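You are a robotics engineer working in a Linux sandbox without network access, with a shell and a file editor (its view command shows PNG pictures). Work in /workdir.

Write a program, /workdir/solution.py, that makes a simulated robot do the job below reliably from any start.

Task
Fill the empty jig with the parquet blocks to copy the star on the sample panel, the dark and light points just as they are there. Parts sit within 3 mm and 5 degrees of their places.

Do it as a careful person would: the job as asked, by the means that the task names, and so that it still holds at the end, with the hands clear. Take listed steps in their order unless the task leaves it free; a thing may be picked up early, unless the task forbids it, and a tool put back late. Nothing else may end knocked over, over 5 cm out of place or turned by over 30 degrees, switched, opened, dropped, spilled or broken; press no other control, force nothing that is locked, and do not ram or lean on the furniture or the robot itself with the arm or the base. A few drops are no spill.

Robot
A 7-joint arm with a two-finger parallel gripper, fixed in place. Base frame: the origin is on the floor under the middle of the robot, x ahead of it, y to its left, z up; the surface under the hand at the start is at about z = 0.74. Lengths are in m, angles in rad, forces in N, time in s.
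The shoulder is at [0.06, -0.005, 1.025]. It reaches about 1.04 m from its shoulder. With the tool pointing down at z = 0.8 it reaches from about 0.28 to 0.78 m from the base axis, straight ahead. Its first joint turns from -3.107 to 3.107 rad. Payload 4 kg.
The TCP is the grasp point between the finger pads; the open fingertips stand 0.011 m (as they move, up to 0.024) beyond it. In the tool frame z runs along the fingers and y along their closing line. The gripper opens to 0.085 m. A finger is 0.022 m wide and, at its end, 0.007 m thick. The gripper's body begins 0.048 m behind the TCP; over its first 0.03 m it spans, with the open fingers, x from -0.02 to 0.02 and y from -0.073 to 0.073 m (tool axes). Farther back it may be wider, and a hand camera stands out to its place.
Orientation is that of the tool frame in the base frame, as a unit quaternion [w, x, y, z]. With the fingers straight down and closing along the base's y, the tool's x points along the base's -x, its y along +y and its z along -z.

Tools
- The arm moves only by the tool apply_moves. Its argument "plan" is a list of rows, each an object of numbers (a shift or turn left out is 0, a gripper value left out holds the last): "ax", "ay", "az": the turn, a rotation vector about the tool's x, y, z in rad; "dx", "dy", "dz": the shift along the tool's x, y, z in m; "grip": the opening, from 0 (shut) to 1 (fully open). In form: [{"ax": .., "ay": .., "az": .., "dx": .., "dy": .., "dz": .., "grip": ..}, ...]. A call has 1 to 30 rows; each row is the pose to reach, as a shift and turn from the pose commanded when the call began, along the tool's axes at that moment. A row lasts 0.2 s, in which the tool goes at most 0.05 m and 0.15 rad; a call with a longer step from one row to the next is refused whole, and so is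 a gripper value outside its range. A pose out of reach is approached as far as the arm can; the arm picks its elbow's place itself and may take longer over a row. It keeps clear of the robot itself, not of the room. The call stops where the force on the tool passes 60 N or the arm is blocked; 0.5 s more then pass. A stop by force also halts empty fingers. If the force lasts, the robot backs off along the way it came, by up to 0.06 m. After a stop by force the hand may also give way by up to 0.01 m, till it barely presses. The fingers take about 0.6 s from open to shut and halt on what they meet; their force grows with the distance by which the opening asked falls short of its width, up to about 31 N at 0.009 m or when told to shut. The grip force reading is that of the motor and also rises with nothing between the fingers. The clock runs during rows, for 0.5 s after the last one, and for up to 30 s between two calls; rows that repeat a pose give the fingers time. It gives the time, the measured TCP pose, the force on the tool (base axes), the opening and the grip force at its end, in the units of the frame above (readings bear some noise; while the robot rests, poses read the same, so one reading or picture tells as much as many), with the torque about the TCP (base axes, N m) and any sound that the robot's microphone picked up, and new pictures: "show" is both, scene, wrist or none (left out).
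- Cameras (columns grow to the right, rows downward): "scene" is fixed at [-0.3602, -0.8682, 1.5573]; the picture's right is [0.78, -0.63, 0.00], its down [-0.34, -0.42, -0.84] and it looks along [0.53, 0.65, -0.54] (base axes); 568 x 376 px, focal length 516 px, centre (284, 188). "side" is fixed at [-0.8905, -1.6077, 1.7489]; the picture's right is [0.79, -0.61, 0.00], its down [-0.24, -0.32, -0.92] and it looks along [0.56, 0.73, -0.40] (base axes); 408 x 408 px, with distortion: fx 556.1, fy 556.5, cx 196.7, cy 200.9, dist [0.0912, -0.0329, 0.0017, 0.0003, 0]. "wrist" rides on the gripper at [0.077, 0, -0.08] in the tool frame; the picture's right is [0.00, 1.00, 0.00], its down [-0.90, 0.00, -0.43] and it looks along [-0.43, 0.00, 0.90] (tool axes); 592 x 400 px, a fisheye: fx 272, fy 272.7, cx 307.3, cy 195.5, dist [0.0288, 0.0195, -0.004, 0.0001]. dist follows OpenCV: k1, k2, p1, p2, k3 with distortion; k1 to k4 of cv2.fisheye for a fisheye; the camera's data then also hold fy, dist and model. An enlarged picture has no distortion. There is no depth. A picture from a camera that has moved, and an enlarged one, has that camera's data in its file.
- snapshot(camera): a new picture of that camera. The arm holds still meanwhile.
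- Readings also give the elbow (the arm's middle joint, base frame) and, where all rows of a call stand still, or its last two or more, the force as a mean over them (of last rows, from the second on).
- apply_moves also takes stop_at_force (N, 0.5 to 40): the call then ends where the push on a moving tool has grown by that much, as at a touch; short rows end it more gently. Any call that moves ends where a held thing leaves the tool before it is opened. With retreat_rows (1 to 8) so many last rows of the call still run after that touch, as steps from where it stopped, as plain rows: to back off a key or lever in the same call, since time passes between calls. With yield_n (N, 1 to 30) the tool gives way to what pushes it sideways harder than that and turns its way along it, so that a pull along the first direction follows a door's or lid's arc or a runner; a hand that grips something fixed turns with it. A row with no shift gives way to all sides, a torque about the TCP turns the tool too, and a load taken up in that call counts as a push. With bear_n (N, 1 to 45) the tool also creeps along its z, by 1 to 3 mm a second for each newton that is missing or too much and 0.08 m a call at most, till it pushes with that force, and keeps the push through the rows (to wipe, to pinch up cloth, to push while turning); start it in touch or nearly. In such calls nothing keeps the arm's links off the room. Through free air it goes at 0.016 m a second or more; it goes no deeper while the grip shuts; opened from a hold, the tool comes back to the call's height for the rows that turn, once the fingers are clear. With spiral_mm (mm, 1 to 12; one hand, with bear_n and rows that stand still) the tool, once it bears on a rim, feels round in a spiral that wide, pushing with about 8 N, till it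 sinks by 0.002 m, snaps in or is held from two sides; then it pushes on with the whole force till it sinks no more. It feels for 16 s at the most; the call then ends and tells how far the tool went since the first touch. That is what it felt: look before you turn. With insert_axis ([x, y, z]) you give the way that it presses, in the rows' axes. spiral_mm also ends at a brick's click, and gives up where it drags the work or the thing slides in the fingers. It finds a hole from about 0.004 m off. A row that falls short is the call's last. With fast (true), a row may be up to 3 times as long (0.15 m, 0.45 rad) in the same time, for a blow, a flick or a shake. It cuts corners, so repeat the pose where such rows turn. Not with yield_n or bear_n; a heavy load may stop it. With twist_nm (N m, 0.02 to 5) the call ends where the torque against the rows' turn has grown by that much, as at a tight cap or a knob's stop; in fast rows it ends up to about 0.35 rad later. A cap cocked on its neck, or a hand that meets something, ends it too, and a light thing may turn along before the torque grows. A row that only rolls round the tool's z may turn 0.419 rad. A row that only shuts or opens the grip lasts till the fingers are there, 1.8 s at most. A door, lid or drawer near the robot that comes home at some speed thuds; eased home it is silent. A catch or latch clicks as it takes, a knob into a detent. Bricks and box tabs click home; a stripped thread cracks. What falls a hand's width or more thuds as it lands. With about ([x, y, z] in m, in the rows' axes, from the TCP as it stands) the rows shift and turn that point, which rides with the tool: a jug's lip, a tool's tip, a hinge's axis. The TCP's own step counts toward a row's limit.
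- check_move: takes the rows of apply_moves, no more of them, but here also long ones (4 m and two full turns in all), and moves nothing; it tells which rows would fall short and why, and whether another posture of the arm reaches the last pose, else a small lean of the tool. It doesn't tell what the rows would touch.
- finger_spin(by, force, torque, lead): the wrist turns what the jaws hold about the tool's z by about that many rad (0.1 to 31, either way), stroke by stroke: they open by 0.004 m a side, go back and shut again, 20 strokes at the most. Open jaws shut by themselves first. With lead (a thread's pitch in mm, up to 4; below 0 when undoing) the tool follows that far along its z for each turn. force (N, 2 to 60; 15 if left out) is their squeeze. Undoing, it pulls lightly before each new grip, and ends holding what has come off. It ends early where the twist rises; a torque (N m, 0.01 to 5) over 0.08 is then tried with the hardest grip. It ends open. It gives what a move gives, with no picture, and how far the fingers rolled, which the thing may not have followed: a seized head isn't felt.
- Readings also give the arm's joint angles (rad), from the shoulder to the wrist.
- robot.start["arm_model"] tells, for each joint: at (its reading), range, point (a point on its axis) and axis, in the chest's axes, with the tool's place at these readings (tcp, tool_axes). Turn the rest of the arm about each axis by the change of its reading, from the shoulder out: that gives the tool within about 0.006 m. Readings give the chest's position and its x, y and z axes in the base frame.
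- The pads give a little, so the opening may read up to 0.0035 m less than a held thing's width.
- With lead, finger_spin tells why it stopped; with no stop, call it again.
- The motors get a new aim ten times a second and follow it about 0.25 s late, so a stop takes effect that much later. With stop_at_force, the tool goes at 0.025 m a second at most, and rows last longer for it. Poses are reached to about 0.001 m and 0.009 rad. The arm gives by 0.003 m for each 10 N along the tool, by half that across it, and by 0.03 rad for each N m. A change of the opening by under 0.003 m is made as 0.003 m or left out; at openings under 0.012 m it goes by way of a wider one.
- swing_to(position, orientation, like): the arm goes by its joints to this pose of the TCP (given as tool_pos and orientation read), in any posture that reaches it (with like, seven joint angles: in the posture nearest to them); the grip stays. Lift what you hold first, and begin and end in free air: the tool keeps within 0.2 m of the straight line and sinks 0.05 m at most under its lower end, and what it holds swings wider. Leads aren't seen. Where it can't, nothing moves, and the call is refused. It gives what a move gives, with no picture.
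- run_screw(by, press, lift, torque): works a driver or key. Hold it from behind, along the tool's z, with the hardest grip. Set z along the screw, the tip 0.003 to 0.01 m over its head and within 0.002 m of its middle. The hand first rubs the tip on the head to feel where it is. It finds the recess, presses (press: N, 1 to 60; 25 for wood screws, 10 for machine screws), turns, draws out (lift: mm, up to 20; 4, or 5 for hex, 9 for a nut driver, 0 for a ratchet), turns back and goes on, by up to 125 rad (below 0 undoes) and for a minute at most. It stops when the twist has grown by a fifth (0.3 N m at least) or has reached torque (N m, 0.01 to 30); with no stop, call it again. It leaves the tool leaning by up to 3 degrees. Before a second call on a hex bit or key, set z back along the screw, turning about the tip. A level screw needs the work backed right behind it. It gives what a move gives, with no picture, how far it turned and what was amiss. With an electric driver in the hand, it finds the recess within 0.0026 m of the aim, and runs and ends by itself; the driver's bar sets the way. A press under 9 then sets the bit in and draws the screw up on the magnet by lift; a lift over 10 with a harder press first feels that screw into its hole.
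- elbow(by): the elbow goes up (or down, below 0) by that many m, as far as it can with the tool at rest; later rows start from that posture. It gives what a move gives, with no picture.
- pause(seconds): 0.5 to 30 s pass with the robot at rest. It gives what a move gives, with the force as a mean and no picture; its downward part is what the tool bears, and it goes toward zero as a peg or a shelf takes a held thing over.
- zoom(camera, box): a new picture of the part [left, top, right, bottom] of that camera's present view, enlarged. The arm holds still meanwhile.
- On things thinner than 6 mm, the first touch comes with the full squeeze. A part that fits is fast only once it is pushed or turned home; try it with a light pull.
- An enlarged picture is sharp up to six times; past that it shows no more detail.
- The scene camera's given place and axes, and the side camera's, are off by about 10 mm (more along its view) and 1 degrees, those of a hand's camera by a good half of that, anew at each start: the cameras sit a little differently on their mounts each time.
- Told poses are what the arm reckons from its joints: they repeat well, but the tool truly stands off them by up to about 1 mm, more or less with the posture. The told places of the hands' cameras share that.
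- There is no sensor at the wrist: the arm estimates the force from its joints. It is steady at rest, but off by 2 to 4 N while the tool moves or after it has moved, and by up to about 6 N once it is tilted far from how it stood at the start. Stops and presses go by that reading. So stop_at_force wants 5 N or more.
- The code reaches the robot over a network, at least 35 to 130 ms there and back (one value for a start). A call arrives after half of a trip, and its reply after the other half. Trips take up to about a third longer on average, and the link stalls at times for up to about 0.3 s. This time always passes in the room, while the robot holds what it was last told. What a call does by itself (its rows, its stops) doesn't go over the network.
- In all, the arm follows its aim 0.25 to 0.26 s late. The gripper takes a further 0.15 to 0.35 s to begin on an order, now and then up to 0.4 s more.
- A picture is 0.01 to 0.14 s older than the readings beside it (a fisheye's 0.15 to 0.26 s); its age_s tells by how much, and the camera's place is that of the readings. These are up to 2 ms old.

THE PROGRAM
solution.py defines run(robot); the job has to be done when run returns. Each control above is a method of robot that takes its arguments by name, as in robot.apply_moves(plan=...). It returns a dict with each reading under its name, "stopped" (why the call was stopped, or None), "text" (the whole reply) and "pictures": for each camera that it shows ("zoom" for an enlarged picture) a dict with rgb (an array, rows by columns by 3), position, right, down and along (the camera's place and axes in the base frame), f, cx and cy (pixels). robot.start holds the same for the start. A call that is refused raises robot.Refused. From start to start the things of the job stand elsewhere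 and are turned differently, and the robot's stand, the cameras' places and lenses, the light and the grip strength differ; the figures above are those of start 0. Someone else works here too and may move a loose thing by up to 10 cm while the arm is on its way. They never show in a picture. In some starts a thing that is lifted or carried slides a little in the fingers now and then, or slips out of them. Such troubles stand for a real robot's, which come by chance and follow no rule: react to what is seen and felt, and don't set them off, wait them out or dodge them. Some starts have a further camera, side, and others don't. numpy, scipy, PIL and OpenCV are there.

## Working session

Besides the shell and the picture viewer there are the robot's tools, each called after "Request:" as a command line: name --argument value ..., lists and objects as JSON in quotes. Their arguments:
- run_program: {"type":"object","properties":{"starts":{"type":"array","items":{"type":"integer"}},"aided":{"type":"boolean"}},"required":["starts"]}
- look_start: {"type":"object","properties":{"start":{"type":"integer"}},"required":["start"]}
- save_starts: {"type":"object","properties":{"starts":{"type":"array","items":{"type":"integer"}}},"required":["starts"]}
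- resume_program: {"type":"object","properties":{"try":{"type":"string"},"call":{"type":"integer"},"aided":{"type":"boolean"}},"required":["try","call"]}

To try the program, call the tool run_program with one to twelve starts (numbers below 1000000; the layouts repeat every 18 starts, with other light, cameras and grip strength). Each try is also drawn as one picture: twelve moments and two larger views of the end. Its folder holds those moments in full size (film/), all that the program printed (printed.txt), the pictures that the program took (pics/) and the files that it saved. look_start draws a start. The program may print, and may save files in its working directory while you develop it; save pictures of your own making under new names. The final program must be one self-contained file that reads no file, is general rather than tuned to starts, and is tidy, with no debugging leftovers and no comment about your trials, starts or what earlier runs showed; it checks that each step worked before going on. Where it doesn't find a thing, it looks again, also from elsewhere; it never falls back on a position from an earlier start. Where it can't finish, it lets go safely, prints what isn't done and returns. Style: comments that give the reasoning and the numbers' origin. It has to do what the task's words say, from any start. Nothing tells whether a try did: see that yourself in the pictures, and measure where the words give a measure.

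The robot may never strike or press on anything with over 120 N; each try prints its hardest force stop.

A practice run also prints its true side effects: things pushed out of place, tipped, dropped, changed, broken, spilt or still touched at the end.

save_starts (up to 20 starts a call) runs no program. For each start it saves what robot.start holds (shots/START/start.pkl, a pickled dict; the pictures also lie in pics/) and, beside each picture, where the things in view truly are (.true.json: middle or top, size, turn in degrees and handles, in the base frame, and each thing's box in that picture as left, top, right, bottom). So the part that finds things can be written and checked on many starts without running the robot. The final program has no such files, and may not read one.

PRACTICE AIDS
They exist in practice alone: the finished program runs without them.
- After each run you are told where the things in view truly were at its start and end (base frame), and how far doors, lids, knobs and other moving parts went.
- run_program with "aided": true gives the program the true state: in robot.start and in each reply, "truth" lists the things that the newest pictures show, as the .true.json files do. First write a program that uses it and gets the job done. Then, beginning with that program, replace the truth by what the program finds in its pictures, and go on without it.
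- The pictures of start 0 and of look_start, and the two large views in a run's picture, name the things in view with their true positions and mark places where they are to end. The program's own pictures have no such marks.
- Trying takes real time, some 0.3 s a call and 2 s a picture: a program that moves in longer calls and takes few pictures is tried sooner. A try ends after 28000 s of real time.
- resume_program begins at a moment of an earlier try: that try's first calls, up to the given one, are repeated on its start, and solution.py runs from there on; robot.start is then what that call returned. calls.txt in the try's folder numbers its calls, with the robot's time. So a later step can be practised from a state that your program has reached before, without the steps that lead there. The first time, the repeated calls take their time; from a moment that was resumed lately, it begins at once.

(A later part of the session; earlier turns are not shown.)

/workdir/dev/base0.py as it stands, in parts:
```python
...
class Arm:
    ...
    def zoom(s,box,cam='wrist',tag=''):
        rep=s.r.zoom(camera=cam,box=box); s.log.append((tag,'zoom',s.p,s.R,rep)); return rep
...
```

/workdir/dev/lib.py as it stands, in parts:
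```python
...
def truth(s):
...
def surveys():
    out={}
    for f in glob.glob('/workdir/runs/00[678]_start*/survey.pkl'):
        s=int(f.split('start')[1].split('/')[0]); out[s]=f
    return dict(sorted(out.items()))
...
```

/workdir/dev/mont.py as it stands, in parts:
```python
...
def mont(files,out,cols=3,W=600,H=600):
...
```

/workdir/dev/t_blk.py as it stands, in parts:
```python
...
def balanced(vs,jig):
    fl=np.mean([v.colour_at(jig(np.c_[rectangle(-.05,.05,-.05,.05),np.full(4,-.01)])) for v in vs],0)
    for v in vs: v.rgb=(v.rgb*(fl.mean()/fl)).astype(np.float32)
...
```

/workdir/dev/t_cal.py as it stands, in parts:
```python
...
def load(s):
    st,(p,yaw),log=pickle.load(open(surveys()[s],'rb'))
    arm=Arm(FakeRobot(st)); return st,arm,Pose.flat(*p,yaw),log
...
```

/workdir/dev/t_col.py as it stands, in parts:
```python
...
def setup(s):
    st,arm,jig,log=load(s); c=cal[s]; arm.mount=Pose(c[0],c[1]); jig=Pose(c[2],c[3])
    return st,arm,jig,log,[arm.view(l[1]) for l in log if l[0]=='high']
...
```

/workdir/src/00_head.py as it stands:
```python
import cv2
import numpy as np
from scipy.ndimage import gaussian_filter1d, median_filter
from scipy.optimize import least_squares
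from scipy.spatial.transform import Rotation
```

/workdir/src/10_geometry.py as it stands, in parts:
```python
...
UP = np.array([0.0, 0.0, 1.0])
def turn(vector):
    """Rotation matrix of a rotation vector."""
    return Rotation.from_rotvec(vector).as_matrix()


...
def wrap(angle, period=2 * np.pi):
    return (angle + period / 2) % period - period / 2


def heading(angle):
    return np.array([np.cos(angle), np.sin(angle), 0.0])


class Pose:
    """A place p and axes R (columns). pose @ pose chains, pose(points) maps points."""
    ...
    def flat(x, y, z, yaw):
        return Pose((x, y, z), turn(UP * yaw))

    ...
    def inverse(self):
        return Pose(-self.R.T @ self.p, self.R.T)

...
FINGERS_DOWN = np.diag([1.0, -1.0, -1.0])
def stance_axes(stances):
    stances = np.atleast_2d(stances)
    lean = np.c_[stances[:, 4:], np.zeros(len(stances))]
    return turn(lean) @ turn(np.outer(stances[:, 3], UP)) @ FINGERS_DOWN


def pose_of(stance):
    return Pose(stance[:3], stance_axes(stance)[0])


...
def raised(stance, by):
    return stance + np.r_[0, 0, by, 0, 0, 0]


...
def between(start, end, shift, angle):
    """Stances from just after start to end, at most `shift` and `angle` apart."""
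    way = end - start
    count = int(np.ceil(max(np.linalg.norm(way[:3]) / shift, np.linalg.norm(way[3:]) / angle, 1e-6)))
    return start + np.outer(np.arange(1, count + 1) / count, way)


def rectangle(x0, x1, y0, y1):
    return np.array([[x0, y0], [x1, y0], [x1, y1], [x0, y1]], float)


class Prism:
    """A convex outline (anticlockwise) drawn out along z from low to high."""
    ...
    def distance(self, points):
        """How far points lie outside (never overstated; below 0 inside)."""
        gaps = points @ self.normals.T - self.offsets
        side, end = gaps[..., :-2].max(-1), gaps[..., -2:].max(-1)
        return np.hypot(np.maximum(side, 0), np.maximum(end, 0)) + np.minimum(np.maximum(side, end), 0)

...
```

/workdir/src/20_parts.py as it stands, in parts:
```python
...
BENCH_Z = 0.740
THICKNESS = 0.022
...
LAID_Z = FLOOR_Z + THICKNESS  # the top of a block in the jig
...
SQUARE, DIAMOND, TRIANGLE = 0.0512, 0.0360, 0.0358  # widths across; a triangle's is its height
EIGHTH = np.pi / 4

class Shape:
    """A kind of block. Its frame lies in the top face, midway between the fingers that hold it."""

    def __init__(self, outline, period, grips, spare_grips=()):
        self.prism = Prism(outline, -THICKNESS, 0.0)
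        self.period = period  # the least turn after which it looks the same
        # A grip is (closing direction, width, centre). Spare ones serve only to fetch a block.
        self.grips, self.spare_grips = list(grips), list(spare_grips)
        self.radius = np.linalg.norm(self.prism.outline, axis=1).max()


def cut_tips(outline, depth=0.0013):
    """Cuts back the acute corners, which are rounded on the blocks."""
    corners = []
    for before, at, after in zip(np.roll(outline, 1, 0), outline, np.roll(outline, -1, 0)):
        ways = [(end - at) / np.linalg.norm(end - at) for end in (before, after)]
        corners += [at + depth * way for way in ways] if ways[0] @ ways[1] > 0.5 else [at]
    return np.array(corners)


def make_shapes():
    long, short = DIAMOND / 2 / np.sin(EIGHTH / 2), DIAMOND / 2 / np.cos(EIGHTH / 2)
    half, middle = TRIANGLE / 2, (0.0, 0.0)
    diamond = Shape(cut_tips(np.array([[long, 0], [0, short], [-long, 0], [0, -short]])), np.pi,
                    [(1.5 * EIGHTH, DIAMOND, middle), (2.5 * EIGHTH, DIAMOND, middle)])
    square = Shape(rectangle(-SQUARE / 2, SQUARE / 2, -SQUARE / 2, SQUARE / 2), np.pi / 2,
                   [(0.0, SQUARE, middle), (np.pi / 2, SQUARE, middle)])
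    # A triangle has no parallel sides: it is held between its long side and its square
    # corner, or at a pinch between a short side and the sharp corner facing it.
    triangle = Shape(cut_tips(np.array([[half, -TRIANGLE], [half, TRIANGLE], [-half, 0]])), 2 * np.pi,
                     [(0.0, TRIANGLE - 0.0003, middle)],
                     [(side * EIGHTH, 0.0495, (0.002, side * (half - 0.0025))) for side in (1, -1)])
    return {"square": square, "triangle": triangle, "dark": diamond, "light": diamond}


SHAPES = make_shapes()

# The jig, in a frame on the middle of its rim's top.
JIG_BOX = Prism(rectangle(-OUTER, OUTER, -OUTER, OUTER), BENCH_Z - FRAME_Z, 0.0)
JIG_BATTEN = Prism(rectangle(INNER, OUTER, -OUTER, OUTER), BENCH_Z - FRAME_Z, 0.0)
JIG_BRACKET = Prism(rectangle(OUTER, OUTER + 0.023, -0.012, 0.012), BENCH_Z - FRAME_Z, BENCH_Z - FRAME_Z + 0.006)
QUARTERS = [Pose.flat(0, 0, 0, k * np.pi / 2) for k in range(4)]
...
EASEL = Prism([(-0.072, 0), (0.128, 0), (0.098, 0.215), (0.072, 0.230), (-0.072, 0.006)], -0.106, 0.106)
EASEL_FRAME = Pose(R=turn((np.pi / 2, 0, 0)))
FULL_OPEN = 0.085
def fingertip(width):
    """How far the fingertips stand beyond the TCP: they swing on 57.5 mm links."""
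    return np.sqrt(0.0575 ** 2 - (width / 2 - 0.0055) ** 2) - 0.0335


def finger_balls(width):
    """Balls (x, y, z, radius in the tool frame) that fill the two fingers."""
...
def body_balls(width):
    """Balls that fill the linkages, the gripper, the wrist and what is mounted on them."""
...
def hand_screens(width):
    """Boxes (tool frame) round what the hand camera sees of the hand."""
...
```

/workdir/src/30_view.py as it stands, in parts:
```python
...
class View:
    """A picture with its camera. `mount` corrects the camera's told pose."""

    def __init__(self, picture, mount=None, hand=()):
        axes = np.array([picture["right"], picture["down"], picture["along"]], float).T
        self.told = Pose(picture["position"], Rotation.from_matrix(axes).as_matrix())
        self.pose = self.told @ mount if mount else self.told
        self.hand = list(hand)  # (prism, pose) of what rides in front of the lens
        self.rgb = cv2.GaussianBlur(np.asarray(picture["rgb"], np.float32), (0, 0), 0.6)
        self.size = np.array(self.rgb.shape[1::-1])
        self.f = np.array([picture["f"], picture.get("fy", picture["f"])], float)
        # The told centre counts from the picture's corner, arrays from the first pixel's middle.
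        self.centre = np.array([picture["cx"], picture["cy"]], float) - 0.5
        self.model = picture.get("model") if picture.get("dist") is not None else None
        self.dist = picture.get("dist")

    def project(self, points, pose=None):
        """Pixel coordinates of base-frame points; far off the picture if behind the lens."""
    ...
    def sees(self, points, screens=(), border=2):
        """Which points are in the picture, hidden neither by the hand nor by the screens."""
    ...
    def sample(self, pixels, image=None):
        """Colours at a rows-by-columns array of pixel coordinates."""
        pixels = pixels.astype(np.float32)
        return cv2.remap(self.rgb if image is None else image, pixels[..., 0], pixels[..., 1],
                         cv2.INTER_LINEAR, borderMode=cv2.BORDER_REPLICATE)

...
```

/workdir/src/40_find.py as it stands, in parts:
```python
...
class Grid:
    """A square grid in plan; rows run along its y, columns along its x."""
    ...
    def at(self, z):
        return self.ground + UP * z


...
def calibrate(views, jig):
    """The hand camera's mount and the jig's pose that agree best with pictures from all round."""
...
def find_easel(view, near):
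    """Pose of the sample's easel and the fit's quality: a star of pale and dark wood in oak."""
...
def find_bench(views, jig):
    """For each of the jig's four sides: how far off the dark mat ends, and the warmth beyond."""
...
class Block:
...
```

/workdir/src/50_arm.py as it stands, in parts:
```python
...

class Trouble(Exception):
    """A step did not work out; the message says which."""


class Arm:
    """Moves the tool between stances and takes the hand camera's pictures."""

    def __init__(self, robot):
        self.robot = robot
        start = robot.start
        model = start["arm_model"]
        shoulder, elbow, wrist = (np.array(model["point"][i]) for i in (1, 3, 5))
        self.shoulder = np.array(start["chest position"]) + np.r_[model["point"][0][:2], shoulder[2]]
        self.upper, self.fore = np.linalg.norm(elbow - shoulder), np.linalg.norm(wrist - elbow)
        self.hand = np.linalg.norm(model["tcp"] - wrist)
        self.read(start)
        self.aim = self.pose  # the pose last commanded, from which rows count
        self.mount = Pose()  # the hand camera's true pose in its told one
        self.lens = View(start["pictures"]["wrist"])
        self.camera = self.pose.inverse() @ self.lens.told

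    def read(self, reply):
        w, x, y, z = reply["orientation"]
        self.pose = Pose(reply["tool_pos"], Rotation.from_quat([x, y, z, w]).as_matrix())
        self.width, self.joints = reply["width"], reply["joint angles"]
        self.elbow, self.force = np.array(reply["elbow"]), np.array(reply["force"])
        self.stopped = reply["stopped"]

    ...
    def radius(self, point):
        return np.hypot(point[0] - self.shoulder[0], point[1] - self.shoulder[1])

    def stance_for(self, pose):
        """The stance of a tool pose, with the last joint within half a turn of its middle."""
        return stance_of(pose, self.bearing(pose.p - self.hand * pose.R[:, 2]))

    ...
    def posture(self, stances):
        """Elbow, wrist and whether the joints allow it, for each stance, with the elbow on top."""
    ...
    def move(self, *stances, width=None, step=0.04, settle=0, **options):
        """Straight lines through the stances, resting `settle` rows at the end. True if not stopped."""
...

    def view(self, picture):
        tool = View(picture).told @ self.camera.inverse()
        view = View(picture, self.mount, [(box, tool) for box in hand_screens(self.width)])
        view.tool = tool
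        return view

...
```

```bash
cd /workdir && python3 - <<'EOF'
s=open('src/30_view.py').read()
s=s.replace('''    """A picture with its camera. `mount` corrects the camera's told pose."""

    def __init__(self, picture, mount=None, hand=()):''','''    """A picture with its camera. `mount` corrects the camera's told pose, `balance` its colours."""

    def __init__(self, picture, mount=None, balance=1.0, hand=()):''')
s=s.replace('''cv2.GaussianBlur(np.asarray(picture["rgb"], np.float32), (0, 0), 0.6)''','''cv2.GaussianBlur((picture["rgb"] * balance).astype(np.float32), (0, 0), 0.6)''')
open('src/30_view.py','w').write(s)
s=open('src/50_arm.py').read()
s=s.replace('''        self.lens = View(''','''        self.balance = 1.0  # gains that take out its colour cast
        self.lens = View(''')
s=s.replace('''class Trouble(Exception):
    """A step did not work out; the message says which."""


''','')
a=s.index("    def view(self, picture):")
s=s[:a]+'''    def settle(self, goal, point, tolerance):
        """Brings a point of the tool to where the goal stance has it, as the readings tell.

        The joints come to rest up to half a millimetre off their aim, differently each time.
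        """
        target = pose_of(goal)(point)
        for _ in range(7):
            miss = target - self.pose(point)
            twist = wrap(pose_of(goal).yaw - self.pose.yaw)
            if np.linalg.norm(miss * (1, 1, 0.5)) < tolerance and abs(twist) < 0.006:
                break
            if not self.move(self.stance + np.r_[0.7 * miss, 0.7 * twist, 0, 0], settle=1):
                return False
            tolerance *= 1.1
        return np.linalg.norm(target - self.pose(point)) < 0.0015

    def tidy_posture(self):
        """Puts the elbow on top, where `posture` expects it; it wanders as the hand turns."""
        stance = self.stance
        bearing = self.bearing(self.pose.p)
        if abs(self.joints[0] - bearing) > np.pi / 2 and self.joints[1] < 0 or abs(self.joints[4]) > 2.0:
            roll = float(np.clip(stance[3] - bearing, -2.2, 2.2))
            pose = pose_of(np.r_[stance[:2], max(stance[2], 1.05), bearing + roll, 0, 0])
            x, y, z, w = Rotation.from_matrix(pose.R).as_quat()
            self.read(self.robot.swing_to(position=pose.p.tolist(), orientation=[w, x, y, z],
                                          like=[float(bearing), 0.4, 0.0, 1.5, 0.0, 1.3, roll]))
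            self.aim = self.pose
        elif np.linalg.norm(self.elbow - self.posture(stance)[0][0]) > 0.09:
            self.read(self.robot.elbow(by=0.3))
            self.aim = self.pose

    def view(self, picture):
        tool = View(picture).told @ self.camera.inverse()
        view = View(picture, self.mount, self.balance, [(box, tool) for box in hand_screens(self.width)])
        view.tool, view.picture = tool, picture
        return view

    def look(self, points=None):
        """The hand camera's whole picture, or an enlarged one round the points."""
        if points is None:
            return self.view(self.robot.snapshot(camera="wrist")["pictures"]["wrist"])
        pixels = self.lens.project(points, self.pose @ self.camera @ self.mount)
        low = np.clip(pixels.min(0) - 8, (90, 0), self.lens.size - (150, 100))
        high = np.clip(pixels.max(0) + 8, low + 60, self.lens.size - (80, 0))
        box = [int(v) for v in (*low, *high)]
        return self.view(self.robot.zoom(camera="wrist", box=box)["pictures"]["zoom"])

    def viewpoints(self, target, distance, yaw):
        """Stances that show the target from that far, upright ones near the yaw first."""
        bearing = self.bearing(target)
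        turns = wrap(yaw - bearing + np.arange(16) * np.pi / 8)
        outward = np.cross(-UP, heading(bearing))[:2]
        stances = np.array([np.r_[0, 0, 0, bearing + angle, lean * outward]
                            for lean in np.arange(0, 0.9, 0.12) for angle in turns])
        # 0.2 rad inward of the fingers' direction is midway between them and the picture's top.
        offset = self.camera.p + distance * np.array([-np.sin(0.2), 0, np.cos(0.2)])
        stances[:, :3] = target - stance_axes(stances) @ offset
        cost = np.abs(wrap(stances[:, 3] - yaw)) + 2 * np.linalg.norm(stances[:, 4:], axis=1)
        return stances[np.argsort(cost)]


'''
open('src/50_arm.py','w').write(s)
s=open('src/00_head.py').read()
s=s.replace("from scipy.spatial","from scipy.sparse.csgraph import dijkstra\nfrom scipy.spatial").replace("import cv2\n","import itertools\n\nimport cv2\n")
s=s.rstrip()+'''


class Trouble(Exception):
    """A step did not work out; the message says which."""


'''
open('src/00_head.py','w').write(s)
EOF
cat > src/60_room.py <<'EOF'
# ---------------------------------------------------------------- keeping clear

LIFT = 0.05  # from a grasp up to the travelling height: a held block then clears laid ones by 16 mm
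TRAVEL_GAP = 0.010  # kept round the hand on its ways


def slab(top):
    return Prism(rectangle(-3, 3, -3, 3), -1.0, top), Pose()


def gaps(points, radii, solids):
    """For each row of balls, the least gap to the solids, which are (prism, pose)."""
    least = np.ones(points.shape[:-1])
    for prism, pose in solids:
        least = np.minimum(least, prism.distance((points - pose.p) @ pose.R))
    return (least - radii).min(-1)


class Room:
    """What stands round the work, and ways for the arm between it."""

    def __init__(self, arm):
        self.arm = arm
        base = Prism([0.06 * heading(k * EIGHTH)[:2] for k in range(8)], -0.3, 0.06)
        self.tall = [(base, Pose(arm.shoulder))]  # the arm's own foot; later walls and easel
        self.low = []  # the jig and the bench
        self.cover = slab(0.98)  # over all that is not listed as tall; the easel is 0.97 high
        self.jig = self.bounds = self.easel = None

    def furnish(self, jig, sides):
        """Takes in the jig and, for each of its sides, the bench's end and the warmth beyond."""
        self.jig, self.bounds = jig, []
        self.low = [slab(BENCH_Z)] + [(part, jig @ quarter) for part in (JIG_BATTEN, JIG_BRACKET) for quarter in QUARTERS]
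        for quarter, (reach, warm) in zip(QUARTERS, sides):
            frame = jig @ quarter
            if frame.inverse()(self.arm.shoulder)[0] > reach:  # the open side, where the robot stands
                self.bounds.append(reach)
            elif warm < -0.03:  # a blue bench adjoins; its boxes and tins begin 0.1 m in
                self.bounds.append(reach + 0.08)
                self.tall.append((Prism(rectangle(reach + 0.10, 2, -2, 2), -0.1, 0.04), frame))
            else:  # a wall
                self.bounds.append(reach)
                self.tall.append((Prism(rectangle(reach - 0.003, 2, -2, 2), -1, 2), frame))

    def add_easel(self, easel):
        self.easel = (EASEL, easel @ EASEL_FRAME)
        self.tall.append(self.easel)
        self.cover = slab(LAID_Z)

    def inset(self, points):
        """How far points lie within the bench's edges."""
        x, y, _ = np.moveaxis(self.jig.inverse()(points), -1, 0)
        return np.min([bound - along for bound, along in zip(self.bounds, (x, y, -x, -y))], 0)

    def clearance(self, stances, width, solids, held=None):
        """The least gap at each stance, or -1 where the joints do not allow it.

        The fingers are known to a millimetre; the rest of the arm gets a reserve on top.
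        """
        stances = np.atleast_2d(stances)
        balls = [finger_balls(width), body_balls(width) + (0, 0, 0, 0.004)]
        if held:
            corners = held.corners
            rim = np.vstack([corners, (corners + np.roll(corners, 1, 0)) / 2])
            balls.append(np.c_[rim, np.zeros(len(rim))])
        balls = np.vstack(balls)
        points = stances[:, None, :3] + balls[:, :3] @ stance_axes(stances).transpose(0, 2, 1)
        elbow, wrist, allowed = self.arm.posture(stances)
        forearm = wrist[:, None] + np.linspace(0.2, 1, 5)[:, None] * (elbow - wrist)[:, None]
        least = np.minimum(gaps(points, balls[:, 3], self.tall + solids),
                           gaps(forearm, np.linspace(0.06, 0.10, 5), self.tall[1:]))
        return np.where(allowed, least, -1.0)

    def route(self, start, goal, width, held, solids):
        """Stances to pass on a free way to the goal, or None: a shortest path among random ones."""
        solids = [self.cover] + solids
        ends = self.clearance([start, goal], width, solids, held)
        needed = min(TRAVEL_GAP, ends[1] - 0.001)

        def free(a, b):
            gap = self.clearance(between(a, b, 0.012, 0.08), width, solids, held)
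            if a is start and ends[0] < needed:  # a tight start may be left, if not for a tighter spot
                return (gap >= np.minimum(np.maximum.accumulate(np.r_[ends[0], gap])[:-1] - 0.001, needed)).all()
            return gap.min() >= needed

        if free(start, goal):
            return [goal]
        random = np.random.default_rng(0)
        vias = start + random.uniform(-0.3, 1.3, (900, 6)).clip(0, 1) * (goal - start)
        vias[:150], vias[150:300] = start, goal
        vias[:, :2] += random.normal(0, 0.09, (900, 2))
        vias[:, 2] += random.exponential(0.05, 900) * (random.random(900) < 0.6)
        usable = self.clearance(vias, width, solids, held) > 1.5 * TRAVEL_GAP
        if held:  # should the block slip, it is to land on the bench
            usable &= self.inset(vias[:, :3]) > 0.05
        nodes = [start, goal] + list(random.permutation(vias[usable])[:250])
        steps = np.array(nodes)[:, None] - np.array(nodes)
        lengths = 0.04 + np.linalg.norm(steps * (1, 1, 3 if held else 1, 0.1, 0.2, 0.2), axis=2)
        checked = set()
        for _ in range(600):
            before = dijkstra(lengths, indices=0, return_predecessors=True)[1]
            path = [1]
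            while path[0] > 0:
                path.insert(0, before[path[0]])
            if path[0] < 0:
                break
            for a, b in zip(path, path[1:]):
                if (a, b) not in checked and not free(nodes[a], nodes[b]):
                    lengths[a, b] = np.inf
                    break
                checked.add((a, b))
            else:
                return [nodes[index] for index in path[1:]]
        return None


class Grasp:
    """A way to take a block: the tool's stance, and the opening before and after closing."""

    def __init__(self, cost, stance, width, span):
        self.cost, self.stance, self.width, self.span = cost, stance, width, span
        self.opening = None


def grasp_options(arm, block, upright):
    """Grasps that the joints allow, best first.

    Upright ones hold the block by its top few millimetres, ready for the jig. The others lean
    or sit askew and serve to fetch a block that is out of reach or hemmed in.
    """
    shape, options = block.shape, []
    if upright:
        variants = itertools.product(shape.grips, (0, np.pi), (0,), (0,), (0,))
    else:
        variants = itertools.product(shape.grips + shape.spare_grips, (0, np.pi), (0, -0.18, 0.18, -0.36, 0.36),
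                                     np.arange(-6, 7) * 0.15, (0, -0.1, 0.1, -0.2, 0.2))
    for (angle, width, centre), side, skew, pitch, roll in variants:
        axes = turn(UP * (angle - np.pi / 2 + side + skew)) @ FINGERS_DOWN @ turn((roll, 0, 0)) @ turn((0, pitch, 0))
        span = max(width, np.ptp(pads_across(shape, centre, axes[:, 1]))) + THICKNESS * abs(roll) / 2
        # A diamond is let go with the fingertips above its neighbours, so it is held shallowest.
        depth = 0.0055 if block.kind in ("dark", "light") else 0.007
        if not upright:  # as deep as leaves the lowest finger corner 4 mm above the bench
            depth = min(0.012, THICKNESS - 0.004 - 0.011 * abs(np.sin(pitch)) - (span / 2 + 0.013) * abs(roll))
        tip = np.r_[centre + 0.006 * axes[:2, 2], -depth]
        stance = arm.stance_for(block.pose @ Pose(tip - fingertip(width) * axes[:, 2], axes))
        cost = abs(pitch) + 3 * abs(roll) + 1.5 * abs(skew) + 0.5 * any(centre)
        options.append(Grasp(cost + 0.05 * abs(stance[3] - arm.stance[3]), stance, width, span))
    stances = np.array([option.stance for option in options])
    allowed = arm.posture(stances)[2] & arm.posture(raised(stances, LIFT))[2]
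    return sorted(itertools.compress(options, allowed), key=lambda option: option.cost)


def pads_across(shape, centre, closing):
    """Where along the closing line the block's outline lies, as far as the pads sweep over it."""
    outline = shape.prism.outline
    rim = np.vstack([np.linspace(a, b, 12) for a, b in zip(outline, np.roll(outline, -1, 0))]) - centre
    along = rim[np.abs(rim @ (-closing[1], closing[0])) < 0.014] @ closing[:2]
    return np.r_[along, -along]


def free_grasps(room, block, upright, others):
    """Those grasps for which the open hand finds room, with the widest opening that does."""
    near = [block.solid] + [other.solid for other in others if np.linalg.norm(other.pose.p - block.pose.p) < 0.2]
    options = grasp_options(room.arm, block, upright)
    for slack, gap in ((0.016, 0.004), (0.010, 0.0025), (0.006, 0.0012)):
        for option in options:
            opening = min(FULL_OPEN, option.span + slack)
            hover = raised(option.stance, LIFT)
            if option.opening or room.clearance(hover, opening, [room.cover])[0] < 0.004:
                continue
            way = [raised(option.stance, by) for by in (0, 0.012, 0.03)]
            if room.clearance(way, opening, room.low + near).min() > gap:
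                option.opening = opening
                yield option


EOF
cat > dev/t_grasp.py <<'EOF'
exec(open('dev/t_blk.py').read().split("if __name__=='__main__':\n  for")[0])
import os
EAS={12:(0.26,0.05,15),20:(0.275,0.055,-5)}
def world(s):
    f=f'dev/world{s}.pkl'
    st,arm,jig,log=load(s)
    if not os.path.exists(f):
        vs=[arm.view(l[1]) for l in log if l[0]=='high']; m,jig=calibrate(vs,jig); balanced(vs,jig)
        if s%18==6: jig=jig@QUARTERS[3]
        e,q=max([find_easel(v,jig.p) for v in vs],key=lambda f:f[1])
        if q<0.85: e=jig@Pose.flat(*EAS[s][:2],-0.022,np.radians(EAS[s][2]))
        pickle.dump((jig.p,jig.R,e.p,e.R,find_bench(vs,jig)),open(f,'wb'))
    jp,jR,ep,eR,sides=pickle.load(open(f,'rb'))
    room=Room(arm); room.furnish(Pose(jp,jR),sides); room.add_easel(Pose(ep,eR))
    return arm,room,[Block(k,p) for k,p in truth(s)]
if __name__=='__main__':
  for s in [int(a) for a in sys.argv[1:]] or surveys():
    arm,room,bl=world(s); o=[]; t=time.time()
    for b in bl:
        oth=[x for x in bl if x is not b]
        g=next(free_grasps(room,b,True,oth),None)
        if g:
            if g.opening-g.span<0.015: o.append(f'[{b.kind[:2]} slack{(g.opening-g.span)*1e3:.0f}]')
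            continue
        g=next(free_grasps(room,b,False,oth),None)
        if g is None: o.append(f'[{b.kind[:2]} r{arm.radius(b.pose.p):.2f} NONE {room.jig.inverse()(b.pose.p)[:2].round(2)}]'); continue
        R=pose_of(g.stance).R
        o.append(f'[{b.kind[:2]} r{arm.radius(b.pose.p):.2f} c{g.cost:.1f} lean{np.degrees(pose_of(g.stance).tilt):.0f} roll{np.degrees(abs(R[2,1])):.0f} sl{(g.opening-g.span)*1e3:.0f}]')
    print(s,*o,round(time.time()-t,1))
EOF
python3 dev/t_grasp.py
```

```text
1 [li r0.75 c0.4 lean17 roll0 sl16] [tr r0.80 c0.6 lean18 roll6 sl16] [sq r0.84 c1.0 lean43 roll0 sl16] [sq r0.85 c0.5 lean26 roll0 sl16] 1.3
2 [da r0.24 c0.3 lean9 roll0 sl16] [sq r0.75 c0.3 lean9 roll0 sl16] 0.7
3 [da r0.49 c1.2 lean11 roll11 sl16] [li r0.77 c0.8 lean34 roll0 sl16] [tr r0.80 c0.6 lean17 roll0 sl16] [tr r0.76 c0.3 lean17 roll0 sl16] [sq r0.89 c0.8 lean43 roll0 sl16] 2.1
4 [da r0.71 c0.0 lean0 roll0 sl16] [tr r0.62 c0.5 lean17 roll0 sl16] [tr r0.78 c0.7 lean17 roll0 sl16] [sq r0.83 c0.5 lean26 roll0 sl16] 1.5
5 [da r0.75 c0.3 lean9 roll0 sl16] [tr r0.73 c0.2 lean9 roll0 sl16] [tr r0.81 c1.0 lean26 roll0 sl16] [sq r0.86 c0.7 lean34 roll0 sl16] [sq r0.79 c0.4 lean17 roll0 sl16] 1.8
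6 [li r0.72 c0.4 lean6 roll6 sl16] [tr r0.78 c1.1 lean26 roll0 sl16] [sq r0.87 c0.6 lean34 roll0 sl16] [sq r0.83 c0.7 lean34 roll0 sl16] [sq r0.72 c0.3 lean9 roll0 sl16] 1.7
7 [li r0.72 c0.2 lean9 roll0 sl16] [da r0.84 c1.1 lean26 roll0 sl16] [tr r0.59 c0.2 lean9 roll0 sl16] [tr r0.72 c0.3 lean9 roll0 sl16] [sq r0.83 c0.5 lean26 roll0 sl16] 2.2
9 [da r0.40 c0.3 lean17 roll0 sl16] [tr r0.71 c0.3 lean9 roll0 sl16] [sq r0.69 c0.4 lean9 roll0 sl16] [sq r0.77 c0.4 lean17 roll0 sl16] [sq r0.57 c0.5 lean17 roll0 sl16] [sq r0.77 c0.3 lean17 roll0 sl16] 2.0
10 [tr r0.73 c0.2 lean9 roll0 sl16] [sq r0.75 c0.2 lean9 roll0 sl16] [sq r0.73 c0.2 lean9 roll0 sl16] 1.1
11 [da r0.72 c0.3 lean9 roll0 sl16] [tr r0.44 c0.5 lean17 roll0 sl16] [sq r0.72 c0.2 lean9 roll0 sl16] 1.1
12 [da r0.81 c0.5 lean26 roll0 sl16] [da r0.65 c0.4 lean9 roll0 sl16] [li r0.75 c1.1 lean28 roll11 sl16] [tr r0.66 c0.9 lean0 roll0 sl16] [tr r0.74 c0.4 lean17 roll0 sl16] 2.0
13 [li r0.71 c0.6 lean26 roll0 sl16] [tr r0.81 c0.7 lean34 roll0 sl16] [sq r0.73 c0.2 lean9 roll0 sl16] [sq slack10] 1.4
14 [da r0.80 c0.7 lean34 roll0 sl16] [tr r0.72 c0.4 lean17 roll0 sl16] [sq r0.86 c1.0 lean52 roll0 sl16] [sq r0.76 c0.3 lean17 roll0 sl16] 1.4
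15 [li r0.24 c0.2 lean9 roll0 sl16] [da r0.71 c0.4 lean17 roll0 sl16] [li r0.62 c1.0 lean26 roll0 sl16] [sq r0.76 c0.3 lean9 roll0 sl16] 1.4
16 [li r0.61 NONE [ 0.12 -0.05]] [li r0.70 c0.6 lean34 roll0 sl16] [tr r0.81 c1.2 lean34 roll0 sl16] [sq r0.79 c0.4 lean17 roll0 sl16] 6.4
17 [li r0.76 c0.3 lean17 roll0 sl16] [da r0.76 c0.3 lean17 roll0 sl16] [sq r0.73 c0.2 lean9 roll0 sl16] 1.0
18 [da r0.25 c0.2 lean9 roll0 sl16] [li slack10] [tr r0.52 c0.9 lean0 roll0 sl16] [tr r0.65 c0.2 lean9 roll0 sl16] [sq r0.71 c0.2 lean9 roll0 sl16] 1.6
20 [da r0.24 c0.2 lean9 roll0 sl16] [sq r0.75 c0.3 lean9 roll0 sl16] 0.6
26 [da r0.65 c0.4 lean9 roll0 sl16] [li r0.19 c0.4 lean17 roll0 sl16] [li r0.21 c0.4 lean17 roll0 sl16] [sq r0.73 c0.2 lean9 roll0 sl16] [sq r0.83 c0.6 lean34 roll0 sl16] 2.3
```

```bash
cd /workdir && cat > /tmp/a.py <<'EOF'
exec(open('dev/t_grasp.py').read().split("if __name__=='__main__':\n  for")[0])
for s in range(18):
    for f in glob.glob(f'/workdir/shots/{s%18}/pics/*.true.json'):
        for t in json.load(open(f))['things']:
            if abs(t['centre'][2]-0.751)>0.0011: print(s,t)
ims=[]
for s in (16,3,18,12,15,7):
    arm,room,bl=world(s); st,arm,jig,log,vs=setup(s)
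    vs=[arm.view(l[1]) for l in log if l[0]=='high']
    g=Grid(room.jig.p,0.3,0.001,room.jig.yaw); P=g.at(0.762)
    v=max(vs,key=lambda v:v.sees(P).mean())
    im=np.where(v.sees(P)[...,None],v.sample(v.project(P)),0).astype(np.uint8)[:,:,::-1].copy()
    for b in bl:
        u=g.frame.inverse()(b.corners[:len(b.shape.prism.top)])[:,:2]/g.cell+g.middle
        cv2.polylines(im,[u.round().astype(np.int32)],True,(0,255,0))
    ims.append(np.ascontiguousarray(im.transpose(1,0,2)[::-1,::-1]))
mont(ims,'view/m.png',3,500,500)
EOF
python3 /tmp/a.py
```

```text
(no output)
```

View /workdir/view/m.png

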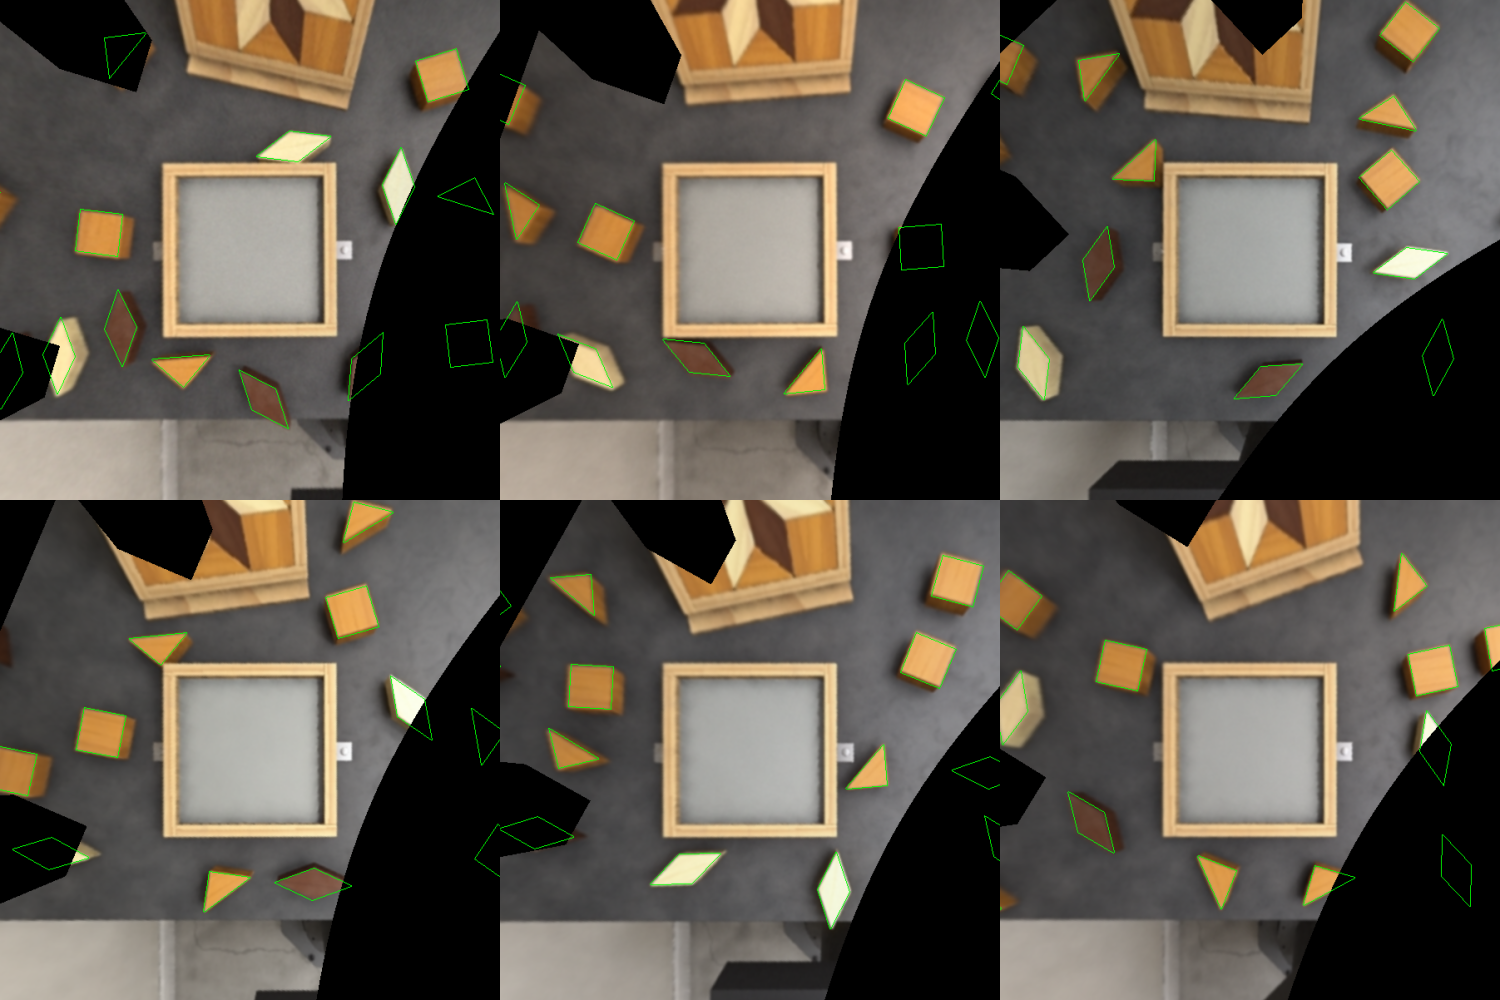

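```bash
cd /workdir && python3 - <<'EOF'
s=open('src/20_parts.py').read()
a=s.index("class Shape:"); b=s.index("SHAPES = make_shapes()")
s=s[:a]+'''class Shape:
    """A kind of block. Its frame lies in the top face, midway between the fingers that hold it."""

    def __init__(self, outline, period, grips, spare_grips=()):
        self.period = period  # the least turn after which it looks the same
        # A grip is (closing direction, width, centre). Spare ones serve only to fetch a block.
        self.grips, self.spare_grips = list(grips), list(spare_grips)
        corners = []
        for before, at, after in zip(np.roll(outline, 1, 0), outline, np.roll(outline, -1, 0)):
            ways = np.array([(end - at) / np.linalg.norm(end - at) for end in (before, after)])
            if ways[0] @ ways[1] < 0.5:
                corners.append(at)
                continue
            # A sharp corner is rounded off. Its last 17 mm, 14 mm across, can be pinched.
            corners += list(at + 0.0013 * ways)
            inward = ways.sum(0) / np.linalg.norm(ways.sum(0))
            self.spare_grips.append((np.arctan2(inward[0], -inward[1]), 0.014, at + 0.006 * inward))
        self.prism = Prism(corners, -THICKNESS, 0.0)
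        self.radius = np.linalg.norm(corners, axis=1).max()


def make_shapes():
    long, short = DIAMOND / 2 / np.sin(EIGHTH / 2), DIAMOND / 2 / np.cos(EIGHTH / 2)
    half, middle = TRIANGLE / 2, (0.0, 0.0)
    diamond = Shape(np.array([[long, 0], [0, short], [-long, 0], [0, -short]]), np.pi,
                    [(1.5 * EIGHTH, DIAMOND, middle), (2.5 * EIGHTH, DIAMOND, middle)])
    square = Shape(rectangle(-SQUARE / 2, SQUARE / 2, -SQUARE / 2, SQUARE / 2), np.pi / 2,
                   [(0.0, SQUARE, middle), (np.pi / 2, SQUARE, middle)],
                   [(k * np.pi / 2, SQUARE, 0.016 * heading((k + 1) * np.pi / 2)[:2]) for k in range(4)])
    # A triangle has no parallel sides: it is held between its long side and its square
    # corner, or at a pinch between a short side and the sharp corner facing it.
    triangle = Shape(np.array([[half, -TRIANGLE], [half, TRIANGLE], [-half, 0]]), 2 * np.pi,
                     [(0.0, TRIANGLE - 0.0003, middle)],
                     [(side * EIGHTH, 0.0495, (0.002, side * (half - 0.0025))) for side in (1, -1)])
    return {"square": square, "triangle": triangle, "dark": diamond, "light": diamond}


'''+s[b:]
open('src/20_parts.py','w').write(s)
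s=open('src/60_room.py').read()
a=s.index("class Grasp:")
s=s[:a]+'''Grasp = namedtuple("Grasp", "cost stance width opening upright")


def reach_across(shape, centre, closing):
    """Twice the farthest that a block's outline lies from a grip's centre between the pads."""
    outline = shape.prism.outline
    rim = np.vstack([np.linspace(a, b, 30) for a, b in zip(outline, np.roll(outline, -1, 0))]) - centre
    return 2 * np.abs(rim[np.abs(rim @ (-closing[1], closing[0])) < 0.013] @ closing).max()


def grasp_options(arm, block, upright):
    """Grasps that the joints allow, best first, each with the gap that it needs round the hand.

    Upright ones hold the block by its top few millimetres, ready for the jig. The others lean
    or sit askew and serve to fetch a block that is out of reach or hemmed in.
    """
    shape, options, yaw_now = block.shape, [], arm.stance[3]
    grips = shape.grips if upright else shape.grips + shape.spare_grips
    skews, pitches, rolls = [(0,)] * 3 if upright else (np.arange(-2, 3) * 0.18, np.arange(-6, 7) * 0.15, np.arange(-2, 3) * 0.1)
    leans = {(pitch, roll): FINGERS_DOWN @ turn((roll, 0, 0)) @ turn((0, pitch, 0)) for pitch in pitches for roll in rolls}
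    for (angle, width, centre), side, skew in itertools.product(grips, (0, np.pi), skews):
        yawed = turn(UP * (angle - np.pi / 2 + side + skew))
        span = max(width, reach_across(shape, centre, yawed[:2, 1]))
        for (pitch, roll), lean in leans.items():
            axes = yawed @ lean
            # A diamond is let go with the fingertips above its neighbours, so it is held shallowest.
            depth = 0.0055 if block.kind in ("dark", "light") else 0.007
            if not upright:  # no deeper than leaves the lowest finger corner 4 mm above the bench
                depth = min(0.009 + 0.02 * abs(roll),
                            THICKNESS - 0.004 - 0.011 * abs(np.sin(pitch)) - (span / 2 + 0.015) * abs(roll))
            tip = np.r_[centre + 0.006 * axes[:2, 2], -depth]
            stance = arm.stance_for(block.pose @ Pose(tip - fingertip(width) * axes[:, 2], axes))
            cost = abs(pitch) + 4 * abs(roll) + 2 * abs(skew) + 28 * np.hypot(*centre) + 0.05 * abs(stance[3] - yaw_now)
            options.append(Grasp(cost, stance, width, span + THICKNESS * abs(roll) / 2, upright))
    stances = np.array([option.stance for option in options])
    allowed = arm.posture(stances)[2] & arm.posture(raised(stances, LIFT))[2]
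    return sorted(((option._replace(cost=option.cost + extra, opening=min(FULL_OPEN, option.opening + slack)), gap)
                   for option in itertools.compress(options, allowed)
                   for extra, slack, gap in ((0, 0.016, 0.004), (0.3, 0.010, 0.0025), (0.9, 0.006, 0.0015))),
                  key=lambda option: option[0].cost)


def free_grasps(room, block, upright, others):
    """The grasps for which the open hand finds room, best first."""
    near = [other.solid for other in others if other is not block and np.linalg.norm(other.pose.p - block.pose.p) < 0.2]
    for grasp, gap in grasp_options(room.arm, block, upright):
        way = [raised(grasp.stance, by) for by in (0, 0.012, 0.03)]
        if (room.clearance(way, grasp.opening, room.low + near + [block.solid]).min() > gap
                and room.clearance(raised(grasp.stance, LIFT), grasp.opening, [room.cover])[0] > 0.004):
            yield grasp


'''
open('src/60_room.py','w').write(s)
s=open('src/00_head.py').read().replace("import itertools\n","import itertools\nfrom collections import namedtuple\n"); open('src/00_head.py','w').write(s)
s=open('dev/t_grasp.py').read().replace("g.span","g.width").replace("sl{(g.opening-g.width)*1e3:.0f}","w{g.width*1e3:.0f}+{(g.opening-g.width)*1e3:.0f}").replace("if g is None: o.append","if g is not None and g.cost<0.65: continue\n        if g is None: o.append"); open('dev/t_grasp.py','w').write(s)
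EOF
python3 dev/t_grasp.py
```

```text
1 [sq r0.84 c1.1 lean43 roll0 w51+21] 1.3
2 0.5
3 [da r0.49 c1.0 lean0 roll0 w36+22] [li r0.77 c0.8 lean34 roll0 w36+16] [sq r0.89 c0.8 lean43 roll0 w51+16] 1.3
4 1.0
5 [tr r0.81 c0.9 lean26 roll0 w50+16] [sq r0.86 c0.7 lean34 roll0 w51+16] 1.2
6 [tr r0.78 c1.0 lean26 roll0 w50+16] [sq r0.83 c0.8 lean34 roll0 w51+16] 1.2
7 [da r0.84 c1.3 lean26 roll0 w36+28] 1.1
9 2.0
10 1.0
11 0.9
12 [li r0.75 c1.3 lean28 roll11 w36+18] [tr r0.66 c0.9 lean0 roll0 w50+22] 1.8
13 [sq slack10] 0.9
14 [da r0.80 c0.7 lean34 roll0 w36+16] [sq r0.86 c1.0 lean52 roll0 w51+16] 1.0
15 [li r0.62 c1.2 lean26 roll0 w36+28] 1.3
16 [li r0.61 c1.5 lean0 roll0 w14+11] [tr r0.81 c0.9 lean26 roll0 w50+16] 1.6
17 0.7
18 [li slack10] [tr r0.52 c0.8 lean0 roll0 w50+10] 1.1
20 0.5
26 1.1
```

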